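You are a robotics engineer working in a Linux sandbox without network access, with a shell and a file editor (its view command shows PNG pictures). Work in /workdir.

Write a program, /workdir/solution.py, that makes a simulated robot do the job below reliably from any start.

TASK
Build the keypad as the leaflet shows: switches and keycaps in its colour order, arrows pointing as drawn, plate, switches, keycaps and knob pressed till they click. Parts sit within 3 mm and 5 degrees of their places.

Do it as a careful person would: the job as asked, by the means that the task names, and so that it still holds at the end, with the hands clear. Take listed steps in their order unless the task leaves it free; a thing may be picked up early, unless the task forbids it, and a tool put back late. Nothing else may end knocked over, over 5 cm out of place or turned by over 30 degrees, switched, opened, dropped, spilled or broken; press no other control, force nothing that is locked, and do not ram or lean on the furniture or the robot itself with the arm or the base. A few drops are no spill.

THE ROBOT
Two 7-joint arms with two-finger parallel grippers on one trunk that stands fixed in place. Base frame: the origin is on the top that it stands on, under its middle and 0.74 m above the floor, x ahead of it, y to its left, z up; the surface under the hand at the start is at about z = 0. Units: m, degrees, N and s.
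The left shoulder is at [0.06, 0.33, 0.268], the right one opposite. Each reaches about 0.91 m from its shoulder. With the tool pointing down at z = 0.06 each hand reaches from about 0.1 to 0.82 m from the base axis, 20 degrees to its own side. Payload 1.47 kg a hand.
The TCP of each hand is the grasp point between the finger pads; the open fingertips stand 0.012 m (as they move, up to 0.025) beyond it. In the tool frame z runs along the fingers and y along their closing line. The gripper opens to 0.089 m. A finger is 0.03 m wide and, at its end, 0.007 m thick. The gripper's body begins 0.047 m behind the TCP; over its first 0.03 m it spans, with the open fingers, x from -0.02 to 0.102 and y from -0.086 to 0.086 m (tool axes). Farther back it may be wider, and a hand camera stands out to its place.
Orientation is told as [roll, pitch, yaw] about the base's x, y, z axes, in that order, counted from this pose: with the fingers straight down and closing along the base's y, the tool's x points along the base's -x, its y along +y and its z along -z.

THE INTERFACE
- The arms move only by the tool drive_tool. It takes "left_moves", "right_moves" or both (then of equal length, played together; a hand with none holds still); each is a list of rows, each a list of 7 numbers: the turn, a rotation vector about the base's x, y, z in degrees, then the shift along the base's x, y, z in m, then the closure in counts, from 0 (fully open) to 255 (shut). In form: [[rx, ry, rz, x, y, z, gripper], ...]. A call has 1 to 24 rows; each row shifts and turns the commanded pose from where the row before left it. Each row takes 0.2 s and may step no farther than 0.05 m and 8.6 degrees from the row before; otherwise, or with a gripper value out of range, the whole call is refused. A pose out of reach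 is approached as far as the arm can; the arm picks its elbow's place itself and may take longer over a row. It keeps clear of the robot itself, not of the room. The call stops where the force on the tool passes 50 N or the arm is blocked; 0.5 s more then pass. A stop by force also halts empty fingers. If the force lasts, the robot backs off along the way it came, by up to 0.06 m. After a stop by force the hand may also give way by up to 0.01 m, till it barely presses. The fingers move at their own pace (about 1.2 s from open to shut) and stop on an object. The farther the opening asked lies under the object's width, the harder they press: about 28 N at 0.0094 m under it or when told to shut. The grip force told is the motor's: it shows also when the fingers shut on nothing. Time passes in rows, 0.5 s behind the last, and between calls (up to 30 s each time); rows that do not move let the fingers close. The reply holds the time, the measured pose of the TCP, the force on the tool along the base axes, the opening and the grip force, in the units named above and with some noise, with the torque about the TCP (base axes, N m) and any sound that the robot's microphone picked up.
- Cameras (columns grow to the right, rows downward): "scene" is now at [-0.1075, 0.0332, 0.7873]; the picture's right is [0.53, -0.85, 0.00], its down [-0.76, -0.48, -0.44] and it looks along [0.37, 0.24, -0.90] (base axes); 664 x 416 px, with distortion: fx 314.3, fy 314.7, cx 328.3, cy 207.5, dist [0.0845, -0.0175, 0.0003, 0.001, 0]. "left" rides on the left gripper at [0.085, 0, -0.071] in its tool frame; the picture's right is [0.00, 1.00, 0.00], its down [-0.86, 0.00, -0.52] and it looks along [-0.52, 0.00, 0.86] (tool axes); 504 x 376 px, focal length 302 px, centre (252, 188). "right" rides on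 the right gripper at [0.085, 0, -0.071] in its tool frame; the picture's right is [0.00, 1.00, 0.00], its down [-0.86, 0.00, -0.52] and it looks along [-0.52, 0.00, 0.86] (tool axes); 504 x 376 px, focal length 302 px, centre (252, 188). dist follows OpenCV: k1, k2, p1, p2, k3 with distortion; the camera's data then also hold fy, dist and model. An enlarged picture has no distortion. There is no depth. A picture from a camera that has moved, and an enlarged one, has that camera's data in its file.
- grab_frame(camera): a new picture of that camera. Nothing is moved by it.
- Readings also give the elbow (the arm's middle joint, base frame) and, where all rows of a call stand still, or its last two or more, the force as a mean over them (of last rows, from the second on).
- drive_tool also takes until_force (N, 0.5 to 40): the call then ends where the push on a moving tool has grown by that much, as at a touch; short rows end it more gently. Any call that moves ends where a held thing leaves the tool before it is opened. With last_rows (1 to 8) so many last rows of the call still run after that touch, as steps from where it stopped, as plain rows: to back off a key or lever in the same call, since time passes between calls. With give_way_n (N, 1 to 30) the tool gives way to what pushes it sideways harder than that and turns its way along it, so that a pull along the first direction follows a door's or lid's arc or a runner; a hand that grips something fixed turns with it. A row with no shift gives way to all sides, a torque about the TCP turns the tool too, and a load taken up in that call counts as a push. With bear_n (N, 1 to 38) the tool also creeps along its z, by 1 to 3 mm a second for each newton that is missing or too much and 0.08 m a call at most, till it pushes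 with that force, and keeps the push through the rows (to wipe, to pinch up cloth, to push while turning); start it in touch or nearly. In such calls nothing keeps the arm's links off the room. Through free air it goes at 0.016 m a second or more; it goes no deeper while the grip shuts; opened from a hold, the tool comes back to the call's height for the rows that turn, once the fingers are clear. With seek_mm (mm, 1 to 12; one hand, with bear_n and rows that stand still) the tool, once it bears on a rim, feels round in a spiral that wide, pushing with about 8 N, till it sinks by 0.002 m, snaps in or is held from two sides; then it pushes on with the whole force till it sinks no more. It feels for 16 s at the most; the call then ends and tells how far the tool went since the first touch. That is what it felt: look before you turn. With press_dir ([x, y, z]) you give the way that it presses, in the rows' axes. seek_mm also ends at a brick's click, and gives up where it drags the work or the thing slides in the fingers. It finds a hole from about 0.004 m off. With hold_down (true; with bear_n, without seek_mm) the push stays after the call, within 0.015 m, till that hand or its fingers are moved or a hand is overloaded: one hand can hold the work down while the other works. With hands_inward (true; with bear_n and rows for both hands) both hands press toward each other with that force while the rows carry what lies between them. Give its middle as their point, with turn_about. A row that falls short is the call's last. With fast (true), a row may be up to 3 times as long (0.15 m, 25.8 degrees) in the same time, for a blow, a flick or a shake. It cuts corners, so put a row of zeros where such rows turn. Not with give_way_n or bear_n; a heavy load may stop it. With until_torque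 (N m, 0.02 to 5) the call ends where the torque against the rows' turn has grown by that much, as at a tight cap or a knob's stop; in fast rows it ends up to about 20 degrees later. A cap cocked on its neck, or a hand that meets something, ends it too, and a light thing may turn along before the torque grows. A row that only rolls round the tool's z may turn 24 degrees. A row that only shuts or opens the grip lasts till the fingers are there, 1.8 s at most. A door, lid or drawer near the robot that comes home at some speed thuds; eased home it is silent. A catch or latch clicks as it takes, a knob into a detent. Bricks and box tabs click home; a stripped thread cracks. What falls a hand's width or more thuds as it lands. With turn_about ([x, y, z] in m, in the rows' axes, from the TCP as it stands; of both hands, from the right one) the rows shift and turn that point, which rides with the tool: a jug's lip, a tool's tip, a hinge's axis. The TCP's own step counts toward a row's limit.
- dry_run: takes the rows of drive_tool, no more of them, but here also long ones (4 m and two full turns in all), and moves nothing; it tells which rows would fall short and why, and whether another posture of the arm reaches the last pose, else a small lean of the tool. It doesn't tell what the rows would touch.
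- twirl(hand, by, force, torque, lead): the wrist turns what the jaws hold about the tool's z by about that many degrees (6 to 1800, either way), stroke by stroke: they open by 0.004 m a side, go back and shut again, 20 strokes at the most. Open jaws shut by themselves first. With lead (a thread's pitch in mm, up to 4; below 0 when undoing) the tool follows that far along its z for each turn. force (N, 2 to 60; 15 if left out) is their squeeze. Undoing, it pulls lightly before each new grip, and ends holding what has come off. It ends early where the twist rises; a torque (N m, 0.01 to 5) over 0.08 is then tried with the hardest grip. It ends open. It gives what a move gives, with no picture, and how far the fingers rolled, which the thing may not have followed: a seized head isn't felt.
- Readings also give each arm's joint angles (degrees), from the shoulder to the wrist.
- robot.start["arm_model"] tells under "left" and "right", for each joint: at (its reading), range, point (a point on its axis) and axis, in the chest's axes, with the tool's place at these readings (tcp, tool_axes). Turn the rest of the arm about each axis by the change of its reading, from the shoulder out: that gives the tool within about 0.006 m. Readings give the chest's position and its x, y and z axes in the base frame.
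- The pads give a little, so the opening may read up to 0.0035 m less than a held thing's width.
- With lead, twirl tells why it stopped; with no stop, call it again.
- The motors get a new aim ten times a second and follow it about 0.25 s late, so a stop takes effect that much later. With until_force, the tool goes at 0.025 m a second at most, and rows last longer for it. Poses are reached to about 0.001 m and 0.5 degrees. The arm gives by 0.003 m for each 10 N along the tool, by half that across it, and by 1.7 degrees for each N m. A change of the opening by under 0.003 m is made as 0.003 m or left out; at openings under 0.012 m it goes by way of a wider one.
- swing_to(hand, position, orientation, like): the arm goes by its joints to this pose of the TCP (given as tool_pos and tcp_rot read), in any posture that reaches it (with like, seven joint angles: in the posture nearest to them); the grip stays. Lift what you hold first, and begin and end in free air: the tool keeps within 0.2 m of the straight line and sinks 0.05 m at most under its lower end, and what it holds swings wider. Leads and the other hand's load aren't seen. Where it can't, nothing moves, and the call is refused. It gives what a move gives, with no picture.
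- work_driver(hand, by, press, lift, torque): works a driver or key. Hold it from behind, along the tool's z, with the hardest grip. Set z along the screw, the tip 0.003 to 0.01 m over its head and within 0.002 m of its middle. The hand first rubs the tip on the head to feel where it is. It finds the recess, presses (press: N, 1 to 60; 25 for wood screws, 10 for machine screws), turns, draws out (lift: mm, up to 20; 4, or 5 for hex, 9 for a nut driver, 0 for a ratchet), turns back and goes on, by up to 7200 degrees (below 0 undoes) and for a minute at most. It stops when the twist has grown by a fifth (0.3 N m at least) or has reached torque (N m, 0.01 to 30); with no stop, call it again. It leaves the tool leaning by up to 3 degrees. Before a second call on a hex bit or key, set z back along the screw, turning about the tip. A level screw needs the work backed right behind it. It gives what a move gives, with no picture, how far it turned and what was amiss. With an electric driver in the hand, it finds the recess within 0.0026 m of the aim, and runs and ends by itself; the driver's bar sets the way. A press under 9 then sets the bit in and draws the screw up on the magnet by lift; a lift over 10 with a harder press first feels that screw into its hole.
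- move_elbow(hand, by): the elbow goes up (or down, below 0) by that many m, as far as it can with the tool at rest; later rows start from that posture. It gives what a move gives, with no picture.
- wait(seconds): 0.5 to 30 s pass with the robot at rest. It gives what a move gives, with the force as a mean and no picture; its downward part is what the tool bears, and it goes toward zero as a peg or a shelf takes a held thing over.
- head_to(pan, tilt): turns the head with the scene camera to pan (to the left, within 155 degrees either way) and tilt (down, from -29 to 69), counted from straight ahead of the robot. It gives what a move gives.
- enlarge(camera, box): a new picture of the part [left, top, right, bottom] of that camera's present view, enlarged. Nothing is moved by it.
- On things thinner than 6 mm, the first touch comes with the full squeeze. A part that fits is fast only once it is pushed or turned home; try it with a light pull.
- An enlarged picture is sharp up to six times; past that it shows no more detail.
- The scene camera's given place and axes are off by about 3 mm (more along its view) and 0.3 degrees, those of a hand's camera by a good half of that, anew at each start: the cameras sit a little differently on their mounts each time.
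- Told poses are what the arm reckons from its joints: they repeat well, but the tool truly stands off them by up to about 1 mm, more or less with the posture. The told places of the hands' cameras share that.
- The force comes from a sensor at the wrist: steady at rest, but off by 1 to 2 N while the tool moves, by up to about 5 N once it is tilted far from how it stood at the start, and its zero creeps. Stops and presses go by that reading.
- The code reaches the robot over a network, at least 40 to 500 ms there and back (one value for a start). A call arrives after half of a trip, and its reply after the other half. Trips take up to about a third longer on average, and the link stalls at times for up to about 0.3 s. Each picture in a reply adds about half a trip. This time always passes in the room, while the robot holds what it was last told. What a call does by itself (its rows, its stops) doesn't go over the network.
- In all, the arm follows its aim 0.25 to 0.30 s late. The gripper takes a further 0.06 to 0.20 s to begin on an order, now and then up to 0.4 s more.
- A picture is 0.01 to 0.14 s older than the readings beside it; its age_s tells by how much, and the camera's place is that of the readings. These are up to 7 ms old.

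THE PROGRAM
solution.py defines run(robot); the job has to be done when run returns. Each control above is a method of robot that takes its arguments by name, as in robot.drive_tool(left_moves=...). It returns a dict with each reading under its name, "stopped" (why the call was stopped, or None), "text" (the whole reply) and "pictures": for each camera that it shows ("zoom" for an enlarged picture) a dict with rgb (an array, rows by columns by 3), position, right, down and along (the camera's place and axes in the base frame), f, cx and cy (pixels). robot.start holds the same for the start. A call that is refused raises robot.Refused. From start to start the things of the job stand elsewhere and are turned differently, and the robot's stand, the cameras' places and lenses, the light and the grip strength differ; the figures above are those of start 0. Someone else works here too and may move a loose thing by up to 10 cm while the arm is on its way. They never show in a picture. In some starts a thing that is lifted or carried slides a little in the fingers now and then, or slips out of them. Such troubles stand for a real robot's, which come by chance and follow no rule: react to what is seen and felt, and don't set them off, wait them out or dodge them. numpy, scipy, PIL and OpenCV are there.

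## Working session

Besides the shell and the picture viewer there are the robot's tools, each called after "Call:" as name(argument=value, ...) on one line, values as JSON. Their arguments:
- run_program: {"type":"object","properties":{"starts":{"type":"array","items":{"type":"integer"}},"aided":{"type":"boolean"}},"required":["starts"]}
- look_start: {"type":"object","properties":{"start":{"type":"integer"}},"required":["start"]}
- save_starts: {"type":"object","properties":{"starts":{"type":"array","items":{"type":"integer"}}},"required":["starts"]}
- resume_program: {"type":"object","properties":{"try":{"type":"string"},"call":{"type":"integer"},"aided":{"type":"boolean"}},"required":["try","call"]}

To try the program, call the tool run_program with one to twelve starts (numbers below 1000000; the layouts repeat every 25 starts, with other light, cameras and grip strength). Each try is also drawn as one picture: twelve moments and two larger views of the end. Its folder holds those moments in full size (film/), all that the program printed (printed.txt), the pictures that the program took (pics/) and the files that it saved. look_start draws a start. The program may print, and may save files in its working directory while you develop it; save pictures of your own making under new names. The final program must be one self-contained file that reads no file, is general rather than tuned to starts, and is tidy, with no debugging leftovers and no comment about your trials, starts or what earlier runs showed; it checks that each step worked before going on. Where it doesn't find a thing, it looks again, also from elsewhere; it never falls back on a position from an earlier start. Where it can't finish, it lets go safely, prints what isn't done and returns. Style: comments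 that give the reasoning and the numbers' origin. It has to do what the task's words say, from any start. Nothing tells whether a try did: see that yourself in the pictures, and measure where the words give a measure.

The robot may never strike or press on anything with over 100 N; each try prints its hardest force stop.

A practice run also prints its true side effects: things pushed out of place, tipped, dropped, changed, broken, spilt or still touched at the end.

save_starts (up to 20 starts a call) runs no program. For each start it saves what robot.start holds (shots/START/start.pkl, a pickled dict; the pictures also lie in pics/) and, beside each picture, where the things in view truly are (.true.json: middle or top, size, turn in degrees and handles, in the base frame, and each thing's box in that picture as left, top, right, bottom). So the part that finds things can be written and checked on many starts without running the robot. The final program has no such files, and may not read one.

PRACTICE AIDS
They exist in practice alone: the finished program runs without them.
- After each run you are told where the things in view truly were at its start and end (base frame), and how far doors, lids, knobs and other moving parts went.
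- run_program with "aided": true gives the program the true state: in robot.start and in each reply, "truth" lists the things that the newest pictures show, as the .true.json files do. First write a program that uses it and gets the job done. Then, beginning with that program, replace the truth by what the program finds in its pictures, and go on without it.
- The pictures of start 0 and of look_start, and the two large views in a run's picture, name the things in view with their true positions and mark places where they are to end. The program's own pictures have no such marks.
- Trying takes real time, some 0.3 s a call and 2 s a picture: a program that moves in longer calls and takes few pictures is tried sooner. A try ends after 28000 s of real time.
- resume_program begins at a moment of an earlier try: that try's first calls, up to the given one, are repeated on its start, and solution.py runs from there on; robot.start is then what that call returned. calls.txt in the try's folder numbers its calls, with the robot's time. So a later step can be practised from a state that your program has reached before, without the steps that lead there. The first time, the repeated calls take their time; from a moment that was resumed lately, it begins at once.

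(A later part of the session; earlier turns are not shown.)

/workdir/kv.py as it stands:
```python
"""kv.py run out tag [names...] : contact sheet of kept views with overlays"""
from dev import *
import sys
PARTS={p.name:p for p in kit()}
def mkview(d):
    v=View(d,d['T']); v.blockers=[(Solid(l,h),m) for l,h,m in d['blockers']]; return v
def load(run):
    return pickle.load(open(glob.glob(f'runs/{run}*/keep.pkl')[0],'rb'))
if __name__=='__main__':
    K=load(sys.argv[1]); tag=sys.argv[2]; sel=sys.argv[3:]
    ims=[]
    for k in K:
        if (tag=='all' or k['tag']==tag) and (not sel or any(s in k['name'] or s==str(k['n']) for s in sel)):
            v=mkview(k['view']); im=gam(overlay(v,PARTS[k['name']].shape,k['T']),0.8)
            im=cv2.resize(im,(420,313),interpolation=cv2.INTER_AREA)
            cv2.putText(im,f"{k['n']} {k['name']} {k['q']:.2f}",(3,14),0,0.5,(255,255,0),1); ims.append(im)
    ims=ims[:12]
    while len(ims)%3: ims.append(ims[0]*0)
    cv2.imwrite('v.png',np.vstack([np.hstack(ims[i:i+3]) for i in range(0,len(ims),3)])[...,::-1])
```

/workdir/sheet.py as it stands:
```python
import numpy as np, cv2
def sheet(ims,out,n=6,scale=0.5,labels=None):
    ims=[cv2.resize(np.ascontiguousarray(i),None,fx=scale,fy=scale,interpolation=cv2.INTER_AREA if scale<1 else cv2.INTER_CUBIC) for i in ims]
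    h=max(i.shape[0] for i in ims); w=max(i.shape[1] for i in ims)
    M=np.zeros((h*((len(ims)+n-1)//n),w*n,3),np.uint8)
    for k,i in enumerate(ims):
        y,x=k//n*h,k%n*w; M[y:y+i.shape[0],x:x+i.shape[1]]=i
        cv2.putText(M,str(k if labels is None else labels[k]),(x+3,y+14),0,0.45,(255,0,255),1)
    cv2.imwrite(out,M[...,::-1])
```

```bash
cd /workdir && sed -n 361,700p src/h_job.py
```

```text
    def free_places(self, part, yaw):
        """Level poses for the part on the bare table, those with much room and a short way there first."""
        taken = (self.obstacles(part).heights > 0) | (np.abs(GRID - WORK_PLACE) > (0.2, 0.25)).any(-1)
        room = ndimage.distance_transform_edt(~taken) * CELL
        spots = GRID[::6, ::6][room[::6, ::6] > part.size[1] / 2 + 0.008]
        radius = np.linalg.norm(spots - self.hand.base, axis=1)
        # While the keypad's place isn't known, the part goes back to where it came from.
        start = part.T if self.keypad.T is None else self.hand.T
        cost = np.linalg.norm(spots - start[:2, 3], axis=1) + 3 * np.clip(0.25 - radius, 0, 1)
        cost -= 6 * np.minimum(room[cell_of(spots)], 0.04 + part.size[0] / 4)
        outline = part_points(part)
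        for spot in spots[np.argsort(cost)]:
            for change in sorted(range(-180, 180, 15), key=abs):
                T = flat(*spot, 0, yaw + change)
                if room[cell_of(apply(T, outline))].min() > 0.008:
                    yield T

    def setting_down(self):
        """Tool poses that set the held part down where it can be taken for building or, if it is the case, built on."""
        hand = self.hand
        part, _, inside = self.held
        obstacles, points = self.obstacles(), hand_points(hand.opening, hand.opening + 6 * MM)
        wanted = fine_grasps(part) if part is self.keypad or self.keypad.T is None else self.usable(part, self.keypad.T)
        # The tool leans so that the part is as upright as can be, and is lowered till the part or a finger touches.
        tool = tool_pose(0, 0, 0, 0, np.clip(math.degrees(math.atan2(inside[0, 2], -inside[2, 2])), *LEANS))
        lowest = min(apply(tool @ inside, part.shape.corners())[:, 2].min(), apply(tool, points[:TIP_POINTS])[:, 2].min())
        yaw = yaw_of(tool @ inside) if (tool @ inside)[2, 2] > 0.7 else 0
        tool = flat(0, 0, 0, -yaw) @ pose((*-apply(tool @ inside, part.middle)[:2], -lowest)) @ tool
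        offered = []
        for T in self.free_places(part, yaw + yaw_of(hand.T @ pose(rotation=DOWN))):
            if any(is_near(T, other, 30, 100) for other in offered):
                continue
            if hand.reaches(T @ tool) and obstacles.clear(raised(T @ tool, 5 * MM), points):
                if self.workable(T) if part is self.keypad else self.grasps(part, T, wanted, obstacles):
                    offered.append(T)
                    yield T @ tool

    def put_aside(self):
        """Set the held part down on the table, feeling the way: something may have been put there meanwhile."""
        hand, part = self.hand, self.held[0]
        self.check_hold()
        self.look_in_hand()
        for last_try in (False, True):
            hover = self.go((raised(T, HOVER) for T in islice(self.setting_down(), 12)), lambda T: [raised(T, -HOVER)])
            self.check_hold()
            hand.lower(raised(hover, -HOVER - 3 * MM), 3)
            self.check_hold()
            # If the touch comes early at two places, the part just hangs lower than it seemed to.
            if hand.T[2, 3] < hover[2, 3] - HOVER + 6 * MM or last_try:
                break
            self.note_touch()
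            self.follow([hover])
        self.let_go()
        if part.T[2, 2] > 0.7:
            part.T = flat(*apply(part.T, part.middle)[:2], 0, yaw_of(part.T))
        hand.move(hand.aim @ BACK)

    def shift(self, part):
        """Move a part to a better place; if its neighbours leave the fingers no room, move one of them first."""
        for thing in [part] + self.neighbours(part, 0.04):
            if self.take(thing):
                return self.put_aside()
        self.drag(part)

    def drag(self, part):
        """Bear on a part that the fingers can't get round, and draw it 3 cm toward the open table."""
        hand, obstacles = self.hand, self.obstacles(part)
        corners = apply(part.T, part.shape.corners())
        top = np.r_[apply(part.T, part.middle)[:2], corners[:, 2].max() if part.small else apply(part.T, 2 * part.middle)[2]]
        room = np.sqrt(CELL * ndimage.distance_transform_edt(obstacles.heights < corners[:, 2].min() + 2 * MM))
        pull = max((0.03 * turn((0, 0, angle))[0] for angle in range(0, 360, 20)), key=lambda pull:
                   room[cell_of(np.vstack([corners + pull / 2, corners + pull]))].mean() - np.linalg.norm(WORK_PLACE - (top + pull)[:2]))
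        # The middle or a corner of the shut fingertips comes down on it; a leaning hand touches with the lower corner.
        goals = np.array([tool_pose(*top, yaw, lean) @ pose((-x * MM, 0, -tip_reach(0)))
                          for lean, x in ((0, 0), (0, -11), (0, 11), (20, -14), (-20, 14), (40, -14)) for yaw in range(0, 360, 30)])
        for ends in (np.eye(4), pose(pull)):
            goals = goals[hand.reaches(ends @ goals) & obstacles.clear(ends @ goals, hand_points(0, 0), "narrow")]
        if not len(goals):
            raise Setback(f"the fingers can't get at the {part.name}")
        hand.grip(0)
        hover = self.go(goals[:12] @ BACK, lambda T: [T @ inverse(BACK), pose(pull) @ T @ inverse(BACK)])
        if hand.lower(hover @ pose((0, 0, HOVER + 4 * MM)), 3):
            hand.drive([np.r_[0, 0, 0, pull / 8]] * 8, bear_n=4)
            part.T = pose(pull) @ part.T
        self.follow([hand.T @ BACK])

    # -- building -------------------------------------------------------------

    def workable(self, T):
        """Whether the remaining parts can be built into a keypad at that pose."""
        obstacles = self.obstacles(self.keypad, *self.remaining()[:1])
        return tilt_of(T) < 2 and all(self.usable(part, T, obstacles) for part in self.remaining())

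    def orient(self):
        """Turn the keypad's frame so that the orange label is on its -y side, as in the leaflet."""
        keypad, shares = self.keypad, {}
        label = np.stack(np.meshgrid(np.linspace(-50, -24, 14), [-25.2], np.linspace(4, 9, 3)), -1)[0] * MM
        for half_turn in (0, 180):
            T = keypad.T @ flat(0, 0, 0, half_turn)
            poses = self.viewpoints(T[:3, 3], 0.21, yaw_of(T) + np.array([90, 65, 115, 45, 135]), (0, 12))
            if any(map(self.route, poses)):
                self.go(poses)
                self.relocate(keypad)
                points = apply(keypad.T @ flat(0, 0, 0, half_turn), label)
                rgb, _ = self.hand.look(points.reshape(-1, 3), 2).colours(points)
                shares[half_turn] = np.mean(likeness(rgb * self.gains / (rgb * self.gains).mean(-1, keepdims=True), "label"))
        if not shares:
            raise Setback("the case's label can't be seen")
        half_turn = max((0, 180), key=lambda angle: shares.get(angle, 0.35))
        keypad.T = keypad.T @ flat(0, 0, 0, half_turn)
        self.oriented = True

    def insert(self):
        """Lower the held part into its seat; if it meets the rim, work it in."""
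        hand, keypad = self.hand, self.keypad
        part, grasp, _ = self.held
        kind, snaps = KINDS[part.kind], hand.snaps
        lead = (kind.entry - kind.seat) * MM

        def seated():
            # Parts that have to be pressed stop 1 to 1.6 mm over their seats.
            self.check_hold()
            return hand.snaps > snaps or hand.T[2, 3] - goal[2, 3] < min(2.4 * MM, 0.6 * lead)

        for _ in range(2):
            self.go([raised(self.seat(part) @ grasp.tool, HOVER)], lambda hover: [raised(hover, -HOVER)])
            self.check_hold()
            self.relocate(keypad)
            if not self.ready(part):
                raise Setback("the keypad has moved")
            sits_well = self.sits_well()
            self.follow([raised(self.seat(part) @ inverse(self.held[2]), lead + 7 * MM)])
            self.check_hold()
            # A dark part can be misjudged against the dark holes, so it gets a second look against another background.
            if not sits_well and not self.sits_well():
                self.distrust_grasp()
                raise Setback(f"the {part.name} has slid in the fingers")
            self.line_up()
            goal = self.seat(part) @ inverse(self.held[2])
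            self.follow([raised(goal, lead + 3.5 * MM)])
            hand.move(raised(goal, -3 * MM), step=1.5 * MM, until_force=4)
            if not seated():
                hand.wiggle(1.5 if part.small else 0.4)
            for _ in range(2):
                if seated() or not hand.seek():
                    break
            # Once it has entered, the part draws the light keypad along with it.
            keypad.T = pose((*(hand.T - goal)[:2, 3], 0)) @ keypad.T
            if seated():
                return self.let_go()
            self.follow([raised(hand.aim, 0.02)], step=0.004)
        self.distrust_grasp()
        raise Setback(f"the {part.name} doesn't go into its seat")

    def sits_well(self):
        """Whether the held part is seen near enough to its proper place in the fingers; if so, that measure is kept."""
        part, grasp, _ = held = self.held
        limits = (3, 5) if part.small else (7, 8)
        if self.look_in_hand() and is_near(grasp.tool @ self.held[2], np.eye(4), *limits, part.kind == "knob"):
            return True
        self.held = held
        return False

    def line_up(self):
        """Measure the keypad right below the held part. Both are seen by the same camera, whose own errors then cancel."""
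        keypad, part = self.keypad, self.held[0]
        view = self.hand.look(apply(self.seat(part), rect(56, 56, 5) if part.small else rect(135, 55, 0)), 1.1)
        firm = (1.5, 1.5, 0.02, 0.02, 0.02, 0.5)
        T, quality = search(self.past_load(view, 0.7 * MM), keypad.shape, shifted(keypad.T, 2 * MM), firm)
        if quality > 0.6:
            keypad.T = T

    def nearest_grip(self, part):
        """Of the tool poses that put the part in, the one for which the hand has to turn least."""
        goals = [self.seat(part) @ grasp.tool for grasp in self.usable(part, self.keypad.T)]
        if not goals:
            raise Setback("the keypad has moved")
        return min(goals, key=lambda goal: round(np.linalg.norm(rotation_between(self.hand.aim, goal))))

    def press(self, part):
        """Push the part with the shut fingertips, a few newtons more at a time, till it clicks."""
        hand = self.hand
        yaw = yaw_of(inverse(self.seat(part)) @ self.nearest_grip(part) @ pose(rotation=DOWN))
        home = self.seat(part) @ gripping(KINDS[part.kind].fine[0][0], part.size[2] / MM, yaw, 0)
        # The fingers shut above the part and, on the plate, above the encoder's shaft (33 mm).
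        above = raised(home, 0.008 if part.small else 0.015)
        if np.linalg.norm(hand.aim[:2, 3] - home[:2, 3]) > 0.025 or not is_near(hand.aim, home, 150, 10):
            self.go([raised(home, HOVER)])
        self.follow([raised(hand.aim, above[2, 3] - hand.aim[2, 3])])
        hand.grip(0)
        self.follow([above])
        snaps, rest = hand.snaps, hand.force
        hand.move(raised(home, -2 * MM), step=1.5 * MM, until_force=4)
        for _ in range(24):
            push = hand.force - rest
            if hand.snaps > snaps or push[2] > 44:
                break
            # The arm gives 0.3 mm a newton, and pushes sideways as it bends: steer that away.
            row = np.r_[0, 0, 0, np.clip(0.12 * push[:2], -0.8, 0.8) * MM, -0.3 * min(5, 46 - push[2]) * MM]
            if not hand.drive([row, np.zeros(6), np.zeros(6)], loaded=True):
                break
        hand.move(raised(home, 2 * MM), step=0.004, loaded=True)

    def inspect(self, part):
        """Look at the keypad from above with the fingers open, and tell whether the part lies in its place."""
        hand, keypad = self.hand, self.keypad
        others = [other for other in self.built if other is not part]
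        hand.set_opening(0.06)
        self.go([raised(self.nearest_grip(part), 0.05)])
        hand.grip(0.06)
        self.relocate(keypad)
        seat = self.seat(part)
        view = hand.look(apply(seat, part.shape.corners()), 1.7 if part.small else 1.15)
        if part.small:
            # An empty hole has much the same outline as a switch.
            if part not in self.built and not has_colour(view, part, self.gains, raised(seat, 3 * MM)):
                return False
            view.blockers += [(solid.moved(keypad.T), -0.2 * MM) for solid in assembly(others).solids]
        # Held to the seat's height, a part that stands on the rim fits only well beside its place.
        T, quality = search(view, part.shape, shifted(seat, MM), (3, 3, 0.05, 0.1, 0.1, 3), seat)
        return quality > 0.55 and is_near(T, seat, 2.2, 4, part.kind == "knob")

    def in_seat(self, part, millimetres, degrees):
        """Whether the part, as last seen, lies that near to its place in the keypad."""
        return part.T is not None and any(is_near(part.T @ flat(0, 0, 0, yaw), self.seat(part), millimetres, degrees, part.kind == "knob")
                                          for yaw in range(0, 360, part.symmetry))

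    def add(self, part):
        """From now on the part belongs to the keypad, and is never taken hold of again."""
        self.built.append(part)
        self.keypad.shape, self.keypad.symmetry = assembly(self.built), 360
        if part.kind == "plate":
            self.keypad.colour = part.colour

    def ready(self, part):
        """Whether the part is in the hand in such a way that it can go straight into the keypad as that now stands."""
        held, grasp, _ = self.held
        return (held is part and grasp.fine and self.oriented and self.workable(self.keypad.T)
                and any(np.allclose(grasp.tool, other.tool) for other in self.usable(part, self.keypad.T)))

    def fetch(self, part):
        """Do the next thing toward having the part in the hand or in its seat; True if it is."""
        keypad = self.keypad
        if not self.held:
            if not self.workable(keypad.T):
                return self.shift(keypad)
            if not self.oriented:
                self.orient()
            if self.in_seat(part, 3, 6):
                return True
            if not self.take(part, self.usable(part, keypad.T)):
                return self.shift(part)
        return self.ready(part) or self.put_aside()

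    def attempt(self, part):
        """Do what is next needed to get the part in; returns True once it is."""
        hand, keypad = self.hand, self.keypad
        self.straighten_arm()
        missing = [thing for thing in (keypad, part) if thing.T is None]
        if missing:
            if self.held:
                self.put_aside()
            self.survey(missing)
        if part not in self.built:
            if not self.fetch(part):
                return False
            snaps = hand.snaps
            try:
                if self.held:
                    self.insert()
                if part.kind != "board" and hand.snaps == snaps:
                    self.press(part)
            finally:
                if hand.snaps > snaps and not self.held:
                    self.add(part)
        if not self.inspect(part):
            if part not in self.built:
                part.T = None
            raise Setback(f"the {part.name} isn't in its place")
        if part not in self.built:
            if part.kind != "board":
                self.unheard.append(part)
                if self.unheard.count(part) < 3:
                    raise Setback(f"the {part.name} doesn't click")
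            self.add(part)
        return True

    def back_off(self):
        """Get clear after a setback, and feel whether the fingers still hold something."""
        hand = self.hand
        if hand.T[2, 3] < 0.09:
            hand.move(hand.aim @ pose((0, 0, -min(HOVER, 0.1 - hand.T[2, 3]))))
        if self.held:
            hand.grip(0)
            self.hold = hand.opening
            if hand.opening < 2 * MM:
                self.held[0].T = self.held = None

    def empty_hand(self):
        """Put down whatever is still held: in a free place if there is a way, else straight down."""
        try:
            if self.held:
                self.put_aside()
        except Setback:
            if self.held:
                self.hand.lower(raised(self.hand.aim, -self.hand.aim[2, 3]), 3)
                self.let_go()

    def build(self):
        """Work through the leaflet's steps; returns what stopped the job, or None."""
        for part in self.remaining():
            trouble = f"the {part.name} can't be got into the hand the right way"
            for _ in range(ATTEMPTS):
                try:
                    if self.attempt(part):
                        break
                except Setback as setback:
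                    trouble = str(setback)
                    self.back_off()
            else:
                return trouble
        return None


def run(robot):
    # The left hand reaches everything, so the right one is put out of its way, turning with its arm.
    right = Hand(robot, "right")
    right.rise(0.04)
    right.move(*right.arc(right.aim, tool_pose(0.3, -0.5, 0.34, right.polar(right.T)[3] - 35)), step=0.04)
    builder = Builder(robot)
    builder.hand.rise(0.03)
    trouble = builder.build()
    builder.empty_hand()
    builder.hand.move(builder.hand.aim @ pose((0, 0, -0.08)))
    if trouble:
        print(f"Stopped because {trouble}. Not built in:", ", ".join(part.name for part in builder.remaining()))
```

```bash
cd /workdir && cat ex/harness.py ex/chaos.py && cat t26.py && cat t25.py
```

```text
# ===== development harness =====
import pickle, time, traceback
_LOG = open('log.txt', 'w'); _KEEP = []; _S = dict(depth=0, n=0, truth={}, t=0, pics=0)
def P(*a): print(f"[{_S['n']:4d} {_S['t']:6.0f}]" + '  ' * _S['depth'], *a, file=_LOG, flush=True)
def desc(T): return 'None' if T is None else f"({T[0,3]/MM:.1f},{T[1,3]/MM:.1f},{T[2,3]/MM:.1f} y{yaw_of(T):.1f} t{math.degrees(math.acos(np.clip(T[2,2],-1,1))):.1f})"
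def _d(x):
    if isinstance(x, Part): return x.name
    if isinstance(x, Grasp): return f"G(fine={x.fine} askew={x.askew} c={x.cost:.1f} {desc(x.tool)})"
    if isinstance(x, np.ndarray) and x.shape == (4, 4): return desc(x)
    if isinstance(x, (list, tuple)): return f'[{len(x)}]'
    if isinstance(x, (View, Overview)) or callable(x): return ''
    if isinstance(x, float): return f'{x:.3f}'
    return str(x)[:40]
class _Robot:
    def __init__(s, r): s._r = r; s.start = r.start; s.Refused = r.Refused
    def __getattr__(s, name):
        def call(**k):
            try: r = getattr(s._r, name)(**k)
            except s._r.Refused as e: P('REFUSED', name, str(e)[:150]); raise
            _S['n'] += 1; _S['t'] = r.get('t', _S['t']); _S['pics'] += len(r.get('pictures') or {})
            for t in r.get('truth', []): _S['truth'][t['name']] = t
            if r.get('heard'): P('HEARD', r['heard'], r.get('left_wrist_force'))
            if r.get('stopped'): P('stopped:', r['stopped'][:70], r.get('left_tool_pos'), r.get('left_wrist_force'))
            for key in r:
                if 'out of reach' in key: P(name, key[:40], str(r[key])[:110])
                if 'would fall short' in key: P('DRY', len(k.get('left_moves', [])), key[:60], str(r[key])[:200])
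            if name == 'move_elbow': P('elbow', r['left_joint angles'], r['left_tool_pos'])
            return r
        return call
def _wrap(cls, name, post=None):
    f = getattr(cls, name)
    def g(self, *a, **k):
        P(name, *map(_d, a)); _S['depth'] += 1
        try:
            r = f(self, *a, **k)
            if post or r is not None: P('->', _d(r), post(self, *a) if post else '')
            return r
        except Setback as e:
            if not getattr(e, 'told', 0): P('SETBACK', e); e.told = 1
            raise
        finally: _S['depth'] -= 1
    setattr(cls, name, g)
for _n in 'survey take put_aside shift drag insert press attempt'.split(): _wrap(Builder, _n)
_wrap(Hand, 'upright_elbow', lambda s: s.joints)
_wrap(Builder, 'straighten_arm', lambda s: s.hand.joints)
_wrap(Builder, 'orient', lambda s: desc(s.keypad.T))
_accept = Builder.accept
def _acc(self, part, view, T, q, doubt):
    r = _accept(self, part, view, T, q, doubt)
    P('see', part.name, desc(T), f'q={q:.2f}', 'OK' if r else 'NO', desc(part.T) if r else '')
    _KEEP.append(dict(tag='see', name=part.name, view=_v(view), T=T, q=q, ok=r, n=_S['n'], built=len(self.built))); return r
Builder.accept = _acc
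def _v(view): return dict(rgb=view.rgb, f=view.f, cx=view.centre[0] + .5, cy=view.centre[1] + .5, T=view.T, blockers=[(s.low, s.high, m) for s, m in view.blockers])
_search = search
def search(view, shape, guesses, firm, prior=None):
    r = _search(view, shape, guesses, firm, prior); _S['last'] = (view, *r); return r
_lih = Builder.look_in_hand
def _lh(self):
    r = _lih(self); view = _S['last'][0]; part, grasp, inside = self.held; e = row_between(np.eye(4), grasp.tool @ inside); free = grasp.tool @ inverse(self.hand.T) @ _S['last'][1]
    P('in hand', part.name, f"q={_S['last'][2]:.2f}", 'tool-nominal deg', np.round(e[:3], 1), 'mm', np.round(e[3:] / MM, 2), f'freez={free[2,3]/MM:.2f} op={self.hand.opening/MM:.1f}')
    _KEEP.append(dict(tag='held', name=part.name, view=_v(view), T=_S['last'][1], q=_S['last'][2], n=_S['n'], tool=self.hand.T, built=len(self.built), keypad=self.keypad.T)); return r
Builder.look_in_hand = _lh
_lu = Builder.line_up
def _lu2(self):
    a = self.keypad.T; _lu(self); e = row_between(np.eye(4), inverse(a) @ self.keypad.T); P('keypad moved', np.round(e[3:5] / MM, 2), round(e[2], 2))
Builder.line_up = _lu2
_ch = Builder.check_hold
def _ch2(self):
    part, g, inside = self.held
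    if self.keypad.T is not None and part is not self.keypad:
        e = inverse(self.seat(part)) @ self.hand.T @ inside
        if np.linalg.norm(e[:3, 3]) < .03: P('part in seat frame', desc(e), np.round(self.hand.force, 1))
    _ch(self)
Builder.check_hold = _ch2
_is = Builder.inspect
def _is2(self, part):
    r = _is(self, part); v, T, q = _S['last']; P('seated', r, part.name, desc(inverse(self.seat(part)) @ T), f'q={q:.2f}')
    _KEEP.append(dict(tag='seated', name=part.name, view=_v(v), T=T, q=q, n=_S['n'], keypad=self.keypad.T, built=len(self.built))); return r
Builder.inspect = _is2
_rf = Builder.reach_for
def _rf2(self, part, fine):
    g, T = _rf(self, part, fine); P('grasp', _d(g), 'world', desc(T @ g.tool) if g else '', 'j', self.hand.joints); return g, T
Builder.reach_for = _rf2
_gr = Hand.grip
def _gr2(self, o):
    _gr(self, o)
    if o == 0 and self.opening > .001: P(f'gripped {self.opening/MM:.1f}')
Hand.grip = _gr2
_wrap(Hand, 'seek'); _wrap(Hand, 'wiggle')
import zlib, base64
_STATES = {}
def _snap(b):
    h = b.hand; idx = b.parts.index
    return zlib.compress(pickle.dumps(dict(T=[p.T for p in b.parts], built=[idx(p) for p in b.built], oriented=b.oriented, hold=b.hold,
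        held=b.held and (idx(b.held[0]), tuple(b.held[1]), b.held[2]), holders=b.holders, fixed=b.fixed, gains=b.gains,
        hand={k: v for k, v in h.__dict__.items() if k != 'robot'})))
def _restore(robot, blob):
    d = pickle.loads(zlib.decompress(blob)); init = Hand.__init__
    def fake(s, r, name): s.__dict__.update(d['hand']); s.robot = r
    Hand.__init__ = fake; b = Builder(robot); Hand.__init__ = init
    for p, T in zip(b.parts, d['T']): p.T = T
    for i in d['built']: b.add(b.parts[i])
    for k in 'oriented hold holders fixed gains'.split(): setattr(b, k, d[k])
    if d['held']: b.held = (b.parts[d['held'][0]], Grasp(*d['held'][1]), d['held'][2])
    return b
_at = Builder.attempt
def _at2(self, part):
    _STATES[_S['n']] = _snap(self); return _at(self, part)
Builder.attempt = _at2
_run = run
def run(robot):
    t0 = time.time()
    try: _run(_Robot(robot))
    except Exception: P(traceback.format_exc()); raise
    finally:
        P('END real', round(time.time() - t0), 'pics', _S['pics']); pickle.dump(_KEEP, open('keep.pkl', 'wb')); pickle.dump(_STATES, open('states.pkl', 'wb'))


# ===== practice only: drops of my own, to exercise the recovery =====
import random
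_C = dict(rng=None, done=set(), dragged=0)
_P_DROP = 0.75
_follow = Builder.follow
def _cf(self, poses, **o):
    hand = self.hand
    if _C['rng'] is None: _C['rng'] = random.Random(int(hand.robot.start['left_tool_pos'][0] * 1e5) + 1)
    rng = _C['rng']
    if self.held and self.held[1].fine and self.held[0].name not in _C['done'] and len(poses) > 2:
        _C['done'].add(self.held[0].name)
        if rng.random() < _P_DROP:
            rows = []
            for A, B in zip((hand.aim, *poses), poses):
                row = row_between(A, B); c = max(1, math.ceil(np.linalg.norm(row[:3]) / 8), math.ceil(np.linalg.norm(row[3:]) / o.get('step', .012)))
                rows += [row / c] * c
            k = min(len(rows) - 1, rng.randint(len(rows) // 4, len(rows) + 2))
            if k > 18: hand.drive(rows[:k - 18]); rows = rows[k - 18:]; k = 18
            opened = max(0, round(255 * (1 - (hand.opening + 0.008) / FULL_OPENING)))
            moves = [[*map(float, r), 255 if i < k - 1 else opened] for i, r in enumerate(rows[:k + 3])]
            hand.read(hand.robot.drive_tool(left_moves=moves)); hand.aim = hand.T
            P('CHAOS dropped', self.held[0].name, desc(hand.T))
            raise Setback('the chaos')
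    _follow(self, poses, **o)
Builder.follow = _cf
_fetch = Builder.fetch
def _cfe(self, part):
    if not self.held and part.kind in ('switch', 'cap', 'knob') and (part.kind, 'drag') not in _C['done']:
        _C['done'].add((part.kind, 'drag')); self.take_look = self.reach_for(part, ()); P('CHAOS drag', desc(part.T)); self.drag(part); P('CHAOS expected', desc(part.T))
    return _fetch(self, part)
Builder.fetch = _cfe
from kv import *
import sys,collections
D=[k for k in pickle.load(open('/tmp/ds.pkl','rb')) if PARTS[k['name']].small]
half=int(sys.argv[1]); out=[]
for k in D[half::2]:
    p=PARTS[k['name']]; v=mkview(k['view']); mid=apply(k['T'],p.middle)
    S=Silhouette(v,p,k['gains'],mid+(.002,-.002,0)); T,q=recognise_small(v,S,None)
    out.append(dict(run=k['run'],n=k['n'],name=k['name'],q0=k['q'],q=q,a=S.agreement(T),col=S.shares(S.painted(T))[0],T0=k['T'],T=T))
pickle.dump(out,open(f'/tmp/o{half}.pkl','wb'))
from t6 import *
from st import state
import os
for s in range(12):
    d,V,tr=load(s); O=Overview(V); out=[]; H,_=fixed_heights(O,[],np.array([.06,.33]))
    for p in kit():
        sc=list(O.patches_like(p,H+.007) if p.small else O.edges_like(p)); M=np.max([x for _,x in sc],0)
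        c=O.candidates(p,sc,6); t=tr[tname(p)]
        e=[np.linalg.norm(T[:2,3]-t['centre'][:2])/MM for T in c]; k=int(np.argmin(e)) if e else -1
        o=max([M[cell_of(x[:3,3])] for i,x in enumerate(c) if i!=k],default=0)
        if not p.small or k or e[k]>6: out.append(f"{p.name[:4]}:{k},{e[k]:.0f},{M[cell_of(c[k][:3,3])]:.2f}/{o:.2f}" +(f" y{wrap(yaw_of(c[k])-t['turn'],180):.0f}" if not p.small and 'turn' in t else '') if e else p.name+':NONE')
    print(s,' '.join(out))
for run,lo,call,name,true,lost in (('038_start30',470,500,'red switch',(.438,.199),(.342,.151)),('038_start27',860,820,'orange keycap',(.128,.143),(.183,.164)),('038_start26',640,700,'brown switch',(.264,.155),(.267,.157))):
    b=state(run,call); p=b.P[name]; p.lost=np.array(lost)
    fs=sorted(glob.glob(f'runs/{run}/pics/*_left.png')); V=[View(loadpic(f)) for f in fs if int(os.path.basename(f).split('_')[0])>=lo][:3]
    for v in V: v.blockers=Hand.fingers(None,v.T@inverse(b.hand.told_mount),0)
    O=Overview(V); g=b.holders.copy(); stamp(g,Shape().add(case_shape(),np.eye(4)),b.keypad.T); g[g>.01]=.021
    sc=list(O.patches_like(p,g+.007)); M=sc[0][1]
    print(name,[f"{np.linalg.norm(T[:2,3]-true)/MM:.0f}mm {M[cell_of(T[:3,3])]:.2f}" for T in O.candidates(p,sc,6)])
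```

```bash
cd /workdir && sed -n '/^def colour_around/,$p' src_037/f_sight.py; cat st.py kv.py rs.py sb.sh lg.sh; ls runs | tail -40
```

```text
def colour_around(view, part, gains, middle, radius):
    """Points on a level disc, and how well each shows the part's colour."""
    offsets = np.stack(np.meshgrid(*[np.linspace(-radius, radius, 25)] * 2, 0), -1)[:, :, 0]
    rgb, seen = view.colours(middle + offsets)
    seen &= np.linalg.norm(offsets, axis=-1) < radius
    return (middle + offsets)[seen], likeness(rgb[seen] * gains, part.colour)


def centred(view, part, gains, middle):
    """The middle of the patch of a small part's colour that is next to the given point."""
    for _ in range(5):
        points, like = colour_around(view, part, gains, middle, 0.75 * part.size[0])
        if like.sum() > 10:
            middle = like @ points / like.sum()
    return middle


def has_colour(view, part, gains, T):
    """Whether a good share of what a small part would cover at T has its colour."""
    _, like = colour_around(view, part, gains, apply(T, part.middle), 0.45 * part.size[0])
    return len(like) > 0 and like.mean() > 0.25


def recognise(view, part, place, last=None):
    """The pose and the quality of the part's best fit with its middle near place, however it lies; last is a hint."""
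    def at(places, tilts, azimuths, spins):
        return [T @ pose(rotation=turn(tilt * turn((0, 0, azimuth))[0]) @ turn((0, 0, azimuth + spin))) @ pose(-part.middle)
                for T, tilt, azimuth, spin in product(places, tilts, azimuths, spins)]

    # Each stage is tried if the fit so far is under its first number, and wins if it is better by the second.
    if part.small:
        spins = range(0, min(part.symmetry, 90), 15)
        stages = [(0.88, 0, at(shifted(place, 2.5 * MM), [0], [0], spins), (10, 10, 2, 1.5, 1.5, 20)),
                  (0.85, 0.03, at([place], [20], range(0, 360, 45), spins), (10, 10, 2.5, 8, 8, 20)),
                  (0.8, 0.05, at([place], (45, 70, 97, 122, 148, 175), range(0, 360, 20), spins[::3]), (4, 4, 4, 15, 15, 15))]
    else:
        spins = range(0, part.symmetry, 180)
        stages = [(0.75, 0, at(shifted(place, 2.5 * MM) + shifted(place, 6 * MM)[1:], [0], [0], spins), (10, 10, 6, 1.5, 1.5, 20)),
                  (0.85, 0.03, at([place], (8, 20), (0, 180), spins) + at([place], (8, 20), (90, 270), np.subtract(spins, 90)),
                   (10, 10, 6, 8, 8, 20))]
    found = (place, 0.0) if last is None else search(view, part.shape, shifted(last, 2.5 * MM), (8, 8, 3, 5, 5, 8))
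    for enough, margin, guesses, firm in stages:
        if found[1] < enough:
            other = search(view, part.shape, guesses, firm)
            found = other if other[1] >= found[1] + margin else found
    # The outline doesn't tell where a keycap's arrow points, nor which way up the knob is: the arrow and the bore do.
    rotations = {"cap": [(0, 0, yaw) for yaw in range(0, 360, 90)], "knob": [(0, 0, 0), (180, 0, 0)]}.get(part.kind)
    if rotations:
        fits = [fit(view, part.shape, turned(part, found[0], rotation), (3, 3, 2, 3, 3, 3), (8, 5, 3, 3)) for rotation in rotations]
        found = max(fits, key=lambda other: other[1] - 0.03 * other[0][2, 2])
    return found
from dev import *
import zlib
def state(run,n):
    S=pickle.load(open(glob.glob(f'runs/{run}*')[0]+'/states.pkl','rb')); n=max(k for k in S if k<=n)
    d=pickle.loads(zlib.decompress(S[n]))
    b=Builder.__new__(Builder); b.hand=Hand.__new__(Hand); b.hand.__dict__.update(d['hand']); b.hand.can_follow=lambda poses:True
    b.parts=kit(); b.keypad=b.parts[0]; b.built=[]; b.held=None; b.unheard=[]
    for p,T in zip(b.parts,d['T']): p.T=T
    for i in d['built']: b.add(b.parts[i])
    for k in 'oriented hold holders fixed gains'.split(): setattr(b,k,d[k])
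    if d['held']: b.held=(b.parts[d['held'][0]],Grasp(*d['held'][1]),d['held'][2])
    b.P={p.name:p for p in b.parts}
    return b
def hmap(b):
    h=b.obstacles().heights
    return cv2.applyColorMap(np.uint8(np.clip(np.sqrt(h/0.1),0,1)*255),cv2.COLORMAP_VIRIDIS)[::-1,::-1]
if __name__=='__main__':
    import sys
    cv2.imwrite('v.png',np.hstack([hmap(state(a.split(':')[0],int(a.split(':')[1]))) for a in sys.argv[1:]]))
"""kv.py run out tag [names...] : contact sheet of kept views with overlays"""
from dev import *
import sys
PARTS={p.name:p for p in kit()}
def mkview(d):
    v=View(d,d['T']); v.blockers=[(Solid(l,h),m) for l,h,m in d['blockers']]; return v
def load(run):
    return pickle.load(open(glob.glob(f'runs/{run}*/keep.pkl')[0],'rb'))
if __name__=='__main__':
    K=load(sys.argv[1]); tag=sys.argv[2]; sel=sys.argv[3:]
    ims=[]
    for k in K:
        if (tag=='all' or k['tag']==tag) and (not sel or any(s in k['name'] or s==str(k['n']) for s in sel)):
            v=mkview(k['view']); im=gam(overlay(v,PARTS[k['name']].shape,k['T']),0.8)
            im=cv2.resize(im,(420,313),interpolation=cv2.INTER_AREA)
            cv2.putText(im,f"{k['n']} {k['name']} {k['q']:.2f}",(3,14),0,0.5,(255,255,0),1); ims.append(im)
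    ims=ims[:12]
    while len(ims)%3: ims.append(ims[0]*0)
    cv2.imwrite('v.png',np.vstack([np.hstack(ims[i:i+3]) for i in range(0,len(ims),3)])[...,::-1])
"""rs.py RUN CALL [nparts] [extra.py]: solution.py that resumes from the attempt that began after that call"""
import sys,pickle,glob,base64,os
d=glob.glob(f'runs/{sys.argv[1]}*')[0]; S=pickle.load(open(d+'/states.pkl','rb'))
if len(sys.argv)<3: print(sorted(S)); sys.exit()
n=int(sys.argv[2]); k=int(sys.argv[3]) if len(sys.argv)>3 else 99
open('ex/resume.py','w').write(f'''
def _run(robot):
    _S['n'] = {n}
    b = _restore(robot, base64.b64decode({base64.b64encode(S[n])!r}))
    todo = b.remaining()[:{k}]; rem = b.remaining; first = [1]
    b.remaining = lambda: (todo if first and first.pop() else rem())
    print(b.build()); b.empty_hand(); b.hand.move(b.hand.aim @ pose((0, 0, -0.08)))
''' + (open(sys.argv[4]).read() if len(sys.argv)>4 else ''))
os.system('./mk.sh ex/resume.py'); print(os.path.basename(d), n)
#!/bin/bash
# setbacks and oddities of all starts of a run
for d in runs/$1_start*; do echo "== $d $(tail -1 $d/log.txt | sed 's/  */ /g')"; grep -e SETBACK -e "wiggle" -e "seek$" -e "seek " -e put_aside -e "shift " -e "drag " -e CHAOS -e Traceback -e Error -e "HEARD [^s]" -e "stopped:" -e REFUSED $d/log.txt | grep -v -e "push on" -e "it sank" -e "changed by as" | sed -e 's/  */ /g' -e 's/^\[ *\([0-9]*\) *[0-9]*\]/\1/' -e 's/stopped: stopped in row [0-9]* (left hand)://' -e 's/SETBACK the/!/' | cut -c1-70 | tr '\n' ';'; echo; done
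#!/bin/bash
# compact view of a run's log: lg.sh folder [from call] [to call]
awk -v f=${2:-0} -v t=${3:-99999} '{n=substr($0,2,4)+0; if (n>=f && n<=t) print}' runs/$1*/log.txt | grep -v -e straighten -e "None \[" -e "by as muc" -e "-> True" -e "dry_run" -e "attempt" -e upright_elbow -e "see case.*q=0.9.*OK" | sed -e 's/  */ /g' -e 's/tool-nominal //' -e 's/^\[ *\([0-9]*\) *[0-9]*\]/\1/' -e 's/ OK (.*/ OK/' -e 's/part in seat frame/psf/' -e 's/ j \[.*//' -e 's/stopped: stopped in row [0-9]* (left hand)://' | cut -c1-150
021_start9
022_start8
023_start8
024_start8
025_start8
026_start8
027_start8
028_start8
029_start8
030_start0
030_start1
030_start2
030_start3
031_start3
032_start2
033_start0
033_start1
033_start2
033_start3
034_start0
034_start1
034_start2
034_start3
035_start3
036_start0
036_start3
036_start4
036_start5
036_start6
036_start7
037_start10
037_start11
037_start25
037_start28
037_start8
037_start9
038_start26
038_start27
038_start30
038_start33
```

View /workdir/start0/pics/000_scene.png

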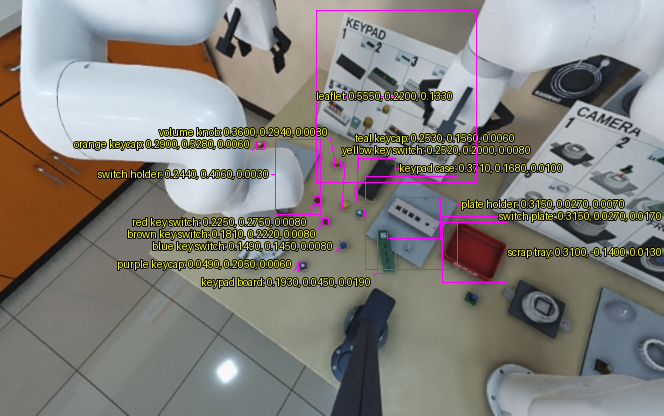

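```bash
cd /workdir && ./lg.sh 037_start9 0 130 | head -70; cat t6.py dev.py | head -70; nproc
```

```text
4 survey [2]
21 see board (197.7,-145.6,9.4 y28.7 t9.7) q=0.83 OK
22 see plate (300.6,-100.1,15.0 y-96.6 t0.4) q=0.97 OK
23 see yellow switch (431.9,77.8,1.4 y63.8 t0.7) q=0.92 OK
24 see green keycap (137.6,-51.4,1.2 y-161.3 t0.1) q=0.87 OK
25 see orange keycap (373.6,19.1,1.4 y-4.1 t0.3) q=0.90 OK
26 see teal keycap (383.5,120.5,1.7 y-166.2 t0.2) q=0.90 OK
27 see knob (141.4,61.6,-0.2 y26.3 t0.5) q=0.88 OK
30 see case (151.5,262.1,0.5 y88.7 t0.4) q=0.88 OK
31 see red switch (98.1,101.9,1.5 y59.5 t0.7) q=0.96 OK
32 see brown switch (321.1,265.7,8.9 y24.4 t0.6) q=0.75 OK
36 see blue switch (268.8,360.1,8.3 y99.6 t0.7) q=0.88 OK
37 see purple keycap (525.3,351.6,1.6 y-40.2 t0.1) q=0.92 OK
40 shift case
40 take case
41 DRY 24 left hand would fall short row 24 (row 24: the arm would meet the robot's body; short by 0.014 m and 0.0 degrees; no clear posture reaches t
42 DRY 24 left hand would fall short row 24 (row 24: the arm would meet the robot's body; short by 0.014 m and 0.0 degrees; no clear posture reaches t
43 DRY 24 left hand would fall short row 24 (row 24: the arm would meet the robot's body; short by 0.014 m and 0.0 degrees; no clear posture reaches t
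50 grasp G(fine=False askew=0 c=11.1 (-55.0,0.0,28.3 y0.0 t161.0)) world (149.7,207.5,28.3 y88.7 t161.0)
52 gripped 49.9
53 put_aside
54 in hand case q=0.15 deg [0.2 0.1 0.3] mm [-0.08 -0.13 -1.07] freez=0.91 op=49.9
63 -> False 
63 orient
67 see case (313.8,74.9,0.9 y92.9 t0.0) q=0.69 OK
72 see case (315.4,66.3,0.8 y92.8 t0.0) q=0.79 OK
73 -> None (315.9,66.3,-0.0 y92.8 t0.0)
73 take board [2]
77 see board (197.0,-147.1,10.5 y28.7 t9.5) q=0.91 OK
79 grasp G(fine=True askew=0 c=0.0 (32.0,0.0,29.8 y0.0 t180.0)) world (224.5,-136.8,42.9 y138.5 t170.5)
81 gripped 9.4
82 insert
86 psf (0.9,-0.1,9.9 y0.0 t0.1) [ 0.4 0.2 -0.3]
87 in hand board q=0.87 deg [ 0.5 -1.7 -1. ] mm [ 0.72 0.75 -0.03] freez=-0.49 op=9.0
87 keypad moved [0.1 0.11] -0.01
89 psf (-1.0,0.1,1.1 y-0.2 t0.3) [-0.2 -0.4 0.8]
89 psf (-1.0,0.1,1.1 y-0.2 t0.3) [-0.2 -0.4 0.8]
89 psf (-0.1,0.0,1.1 y-0.2 t0.3) [-0.2 -0.4 0.8]
95 seated True board (0.0,-0.4,0.0 y-0.0 t0.0) q=0.93
95 take plate [12]
99 see plate (300.1,-101.6,14.4 y-96.7 t0.2) q=0.95 OK
101 grasp G(fine=True askew=0 c=0.0 (0.0,0.0,21.1 y0.0 t180.0)) world (300.1,-101.6,35.4 y0.0 t180.0)
103 gripped 49.9
104 insert
108 see case (314.5,66.0,0.1 y92.8 t0.0) q=0.83 OK
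109 psf (-0.0,0.5,23.7 y-0.2 t0.1) [ 0.1 0.2 -1.1]
110 in hand plate q=0.93 deg [0.7 0.1 0.1] mm [0.02 0.09 0.33] freez=0.43 op=49.9
110 keypad moved [0.25 0.03] -0.04
112 psf (-0.3,-0.2,6.4 y0.1 t0.1) [-0.1 0. 0.5]
112 wiggle 0.400
113 psf (-0.4,-0.6,5.1 y0.1 t0.3) [-0.5 3.4 7.1]
113 seek
114  it sank and bears again, or is held from [0.3114, 0.0702, 0.038] [2.8, -1.8, 0.0]
114 psf (3.9,2.7,1.2 y-2.2 t1.0) [ 2.8 -1.8 0. ]
114 psf (-0.4,0.0,1.2 y-2.2 t1.0) [ 2.8 -1.8 0. ]
115 press plate
125 HEARD snap [-4.2, 4.8, 19.7]
from dev import *
import time,sys
NAMES={'case':'keypad case','board':'keypad board','plate':'switch plate','knob':'volume knob'}
def tname(p): return NAMES.get(p.name,p.name.replace('switch','key switch'))
def load(s):
    d=pickle.load(open(f'runs/021_start{s}/survey.pkl','rb')); V=[];tr={}
    for v in d['views']:
        w=View(v['pic'],v['T']@v['mount']); w.blockers=Hand.fingers(None,v['T'],.0888); V.append(w)
        tr.update({t['name']:t for t in v['truth']})
    return d,V,tr
if __name__=='__main__':
  ims=[]
  for s in range(12):
    d,V,tr=load(s); t0=time.time(); O=Overview(V); out=[]
    for p in kit():
        c=O.candidates(p,4); t=tr[tname(p)]
        e=[np.linalg.norm(T[:2,3]-t['centre'][:2])/MM for T,_ in c]; k=int(np.argmin(e)) if e else -1
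        o=max([x[1] for i,x in enumerate(c) if i!=k],default=0)
        out.append(f"{p.name[:4]}:{k},{e[k]:.0f},{c[k][1]:.2f}/{o:.2f}" if e else p.name+':NONE')
    print(s,' '.join(out),f'{time.time()-t0:.1f}s')
    lf=[t for t in d['views'][1]['truth'] if t['name']=='leaflet']
    r,c=np.nonzero(O.leaflets>0); print('   leaflet',GRID[r.min(),0,0]+.01,GRID[0,c.min(),1],GRID[0,c.max(),1],[(round(t['centre'][0]-.0965,3),round(t['centre'][1]+.21,3)) for t in lf])
    im=np.zeros(GRID.shape[:2]+(3,),np.uint8); im[O.seen]=60; im[O.bare]=(170,150,110)
    hold=patches(~O.bare,.042); im[hold&O.seen]=(120,120,160)
    im[O.leaflets>0]//=2; im[O.leaflets>0,1]+=80
    ims.append(im[::-1,::-1])
  sheet(ims,'v/a.png',4,.6)
import glob,pickle,json
import numpy as np
exec(''.join(open(f).read() for f in sorted(glob.glob('/workdir/src/[a-y]*.py'))),globals())
from sheet import sheet
def overlay(view,shape,T,up=1,col=(255,0,0),im=None):
    if im is None: im=cv2.resize(view.rgb,None,fx=up,fy=up,interpolation=cv2.INTER_CUBIC)
    p,_,w,_=shape.samples(apply(inverse(T),view.eye),4/view.scale(T[:3,3])/up)
    p=apply(T,p); k=np.ones(len(p),bool)
    for s,m in view.blockers: k&=~s.hides(view.eye,p,m)
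    for u,v in (view.project(p[k])+.5)*up-.5:
        if 0<=u<im.shape[1]-1 and 0<=v<im.shape[0]-1: im[int(round(v)),int(round(u))]=col
    return im
def gam(im,g=0.6): return (255*(im/255.)**g).astype(np.uint8)
def desc(T): return f"p={np.round(T[:3,3]*1000,2)} yaw={yaw_of(T):.2f} tilt={tilt_of(T):.2f}"
def loadpic(path):
    from PIL import Image
    p=json.load(open(path.replace('.png','.json'))); p['rgb']=np.array(Image.open(path).convert('RGB')); return p
2
```

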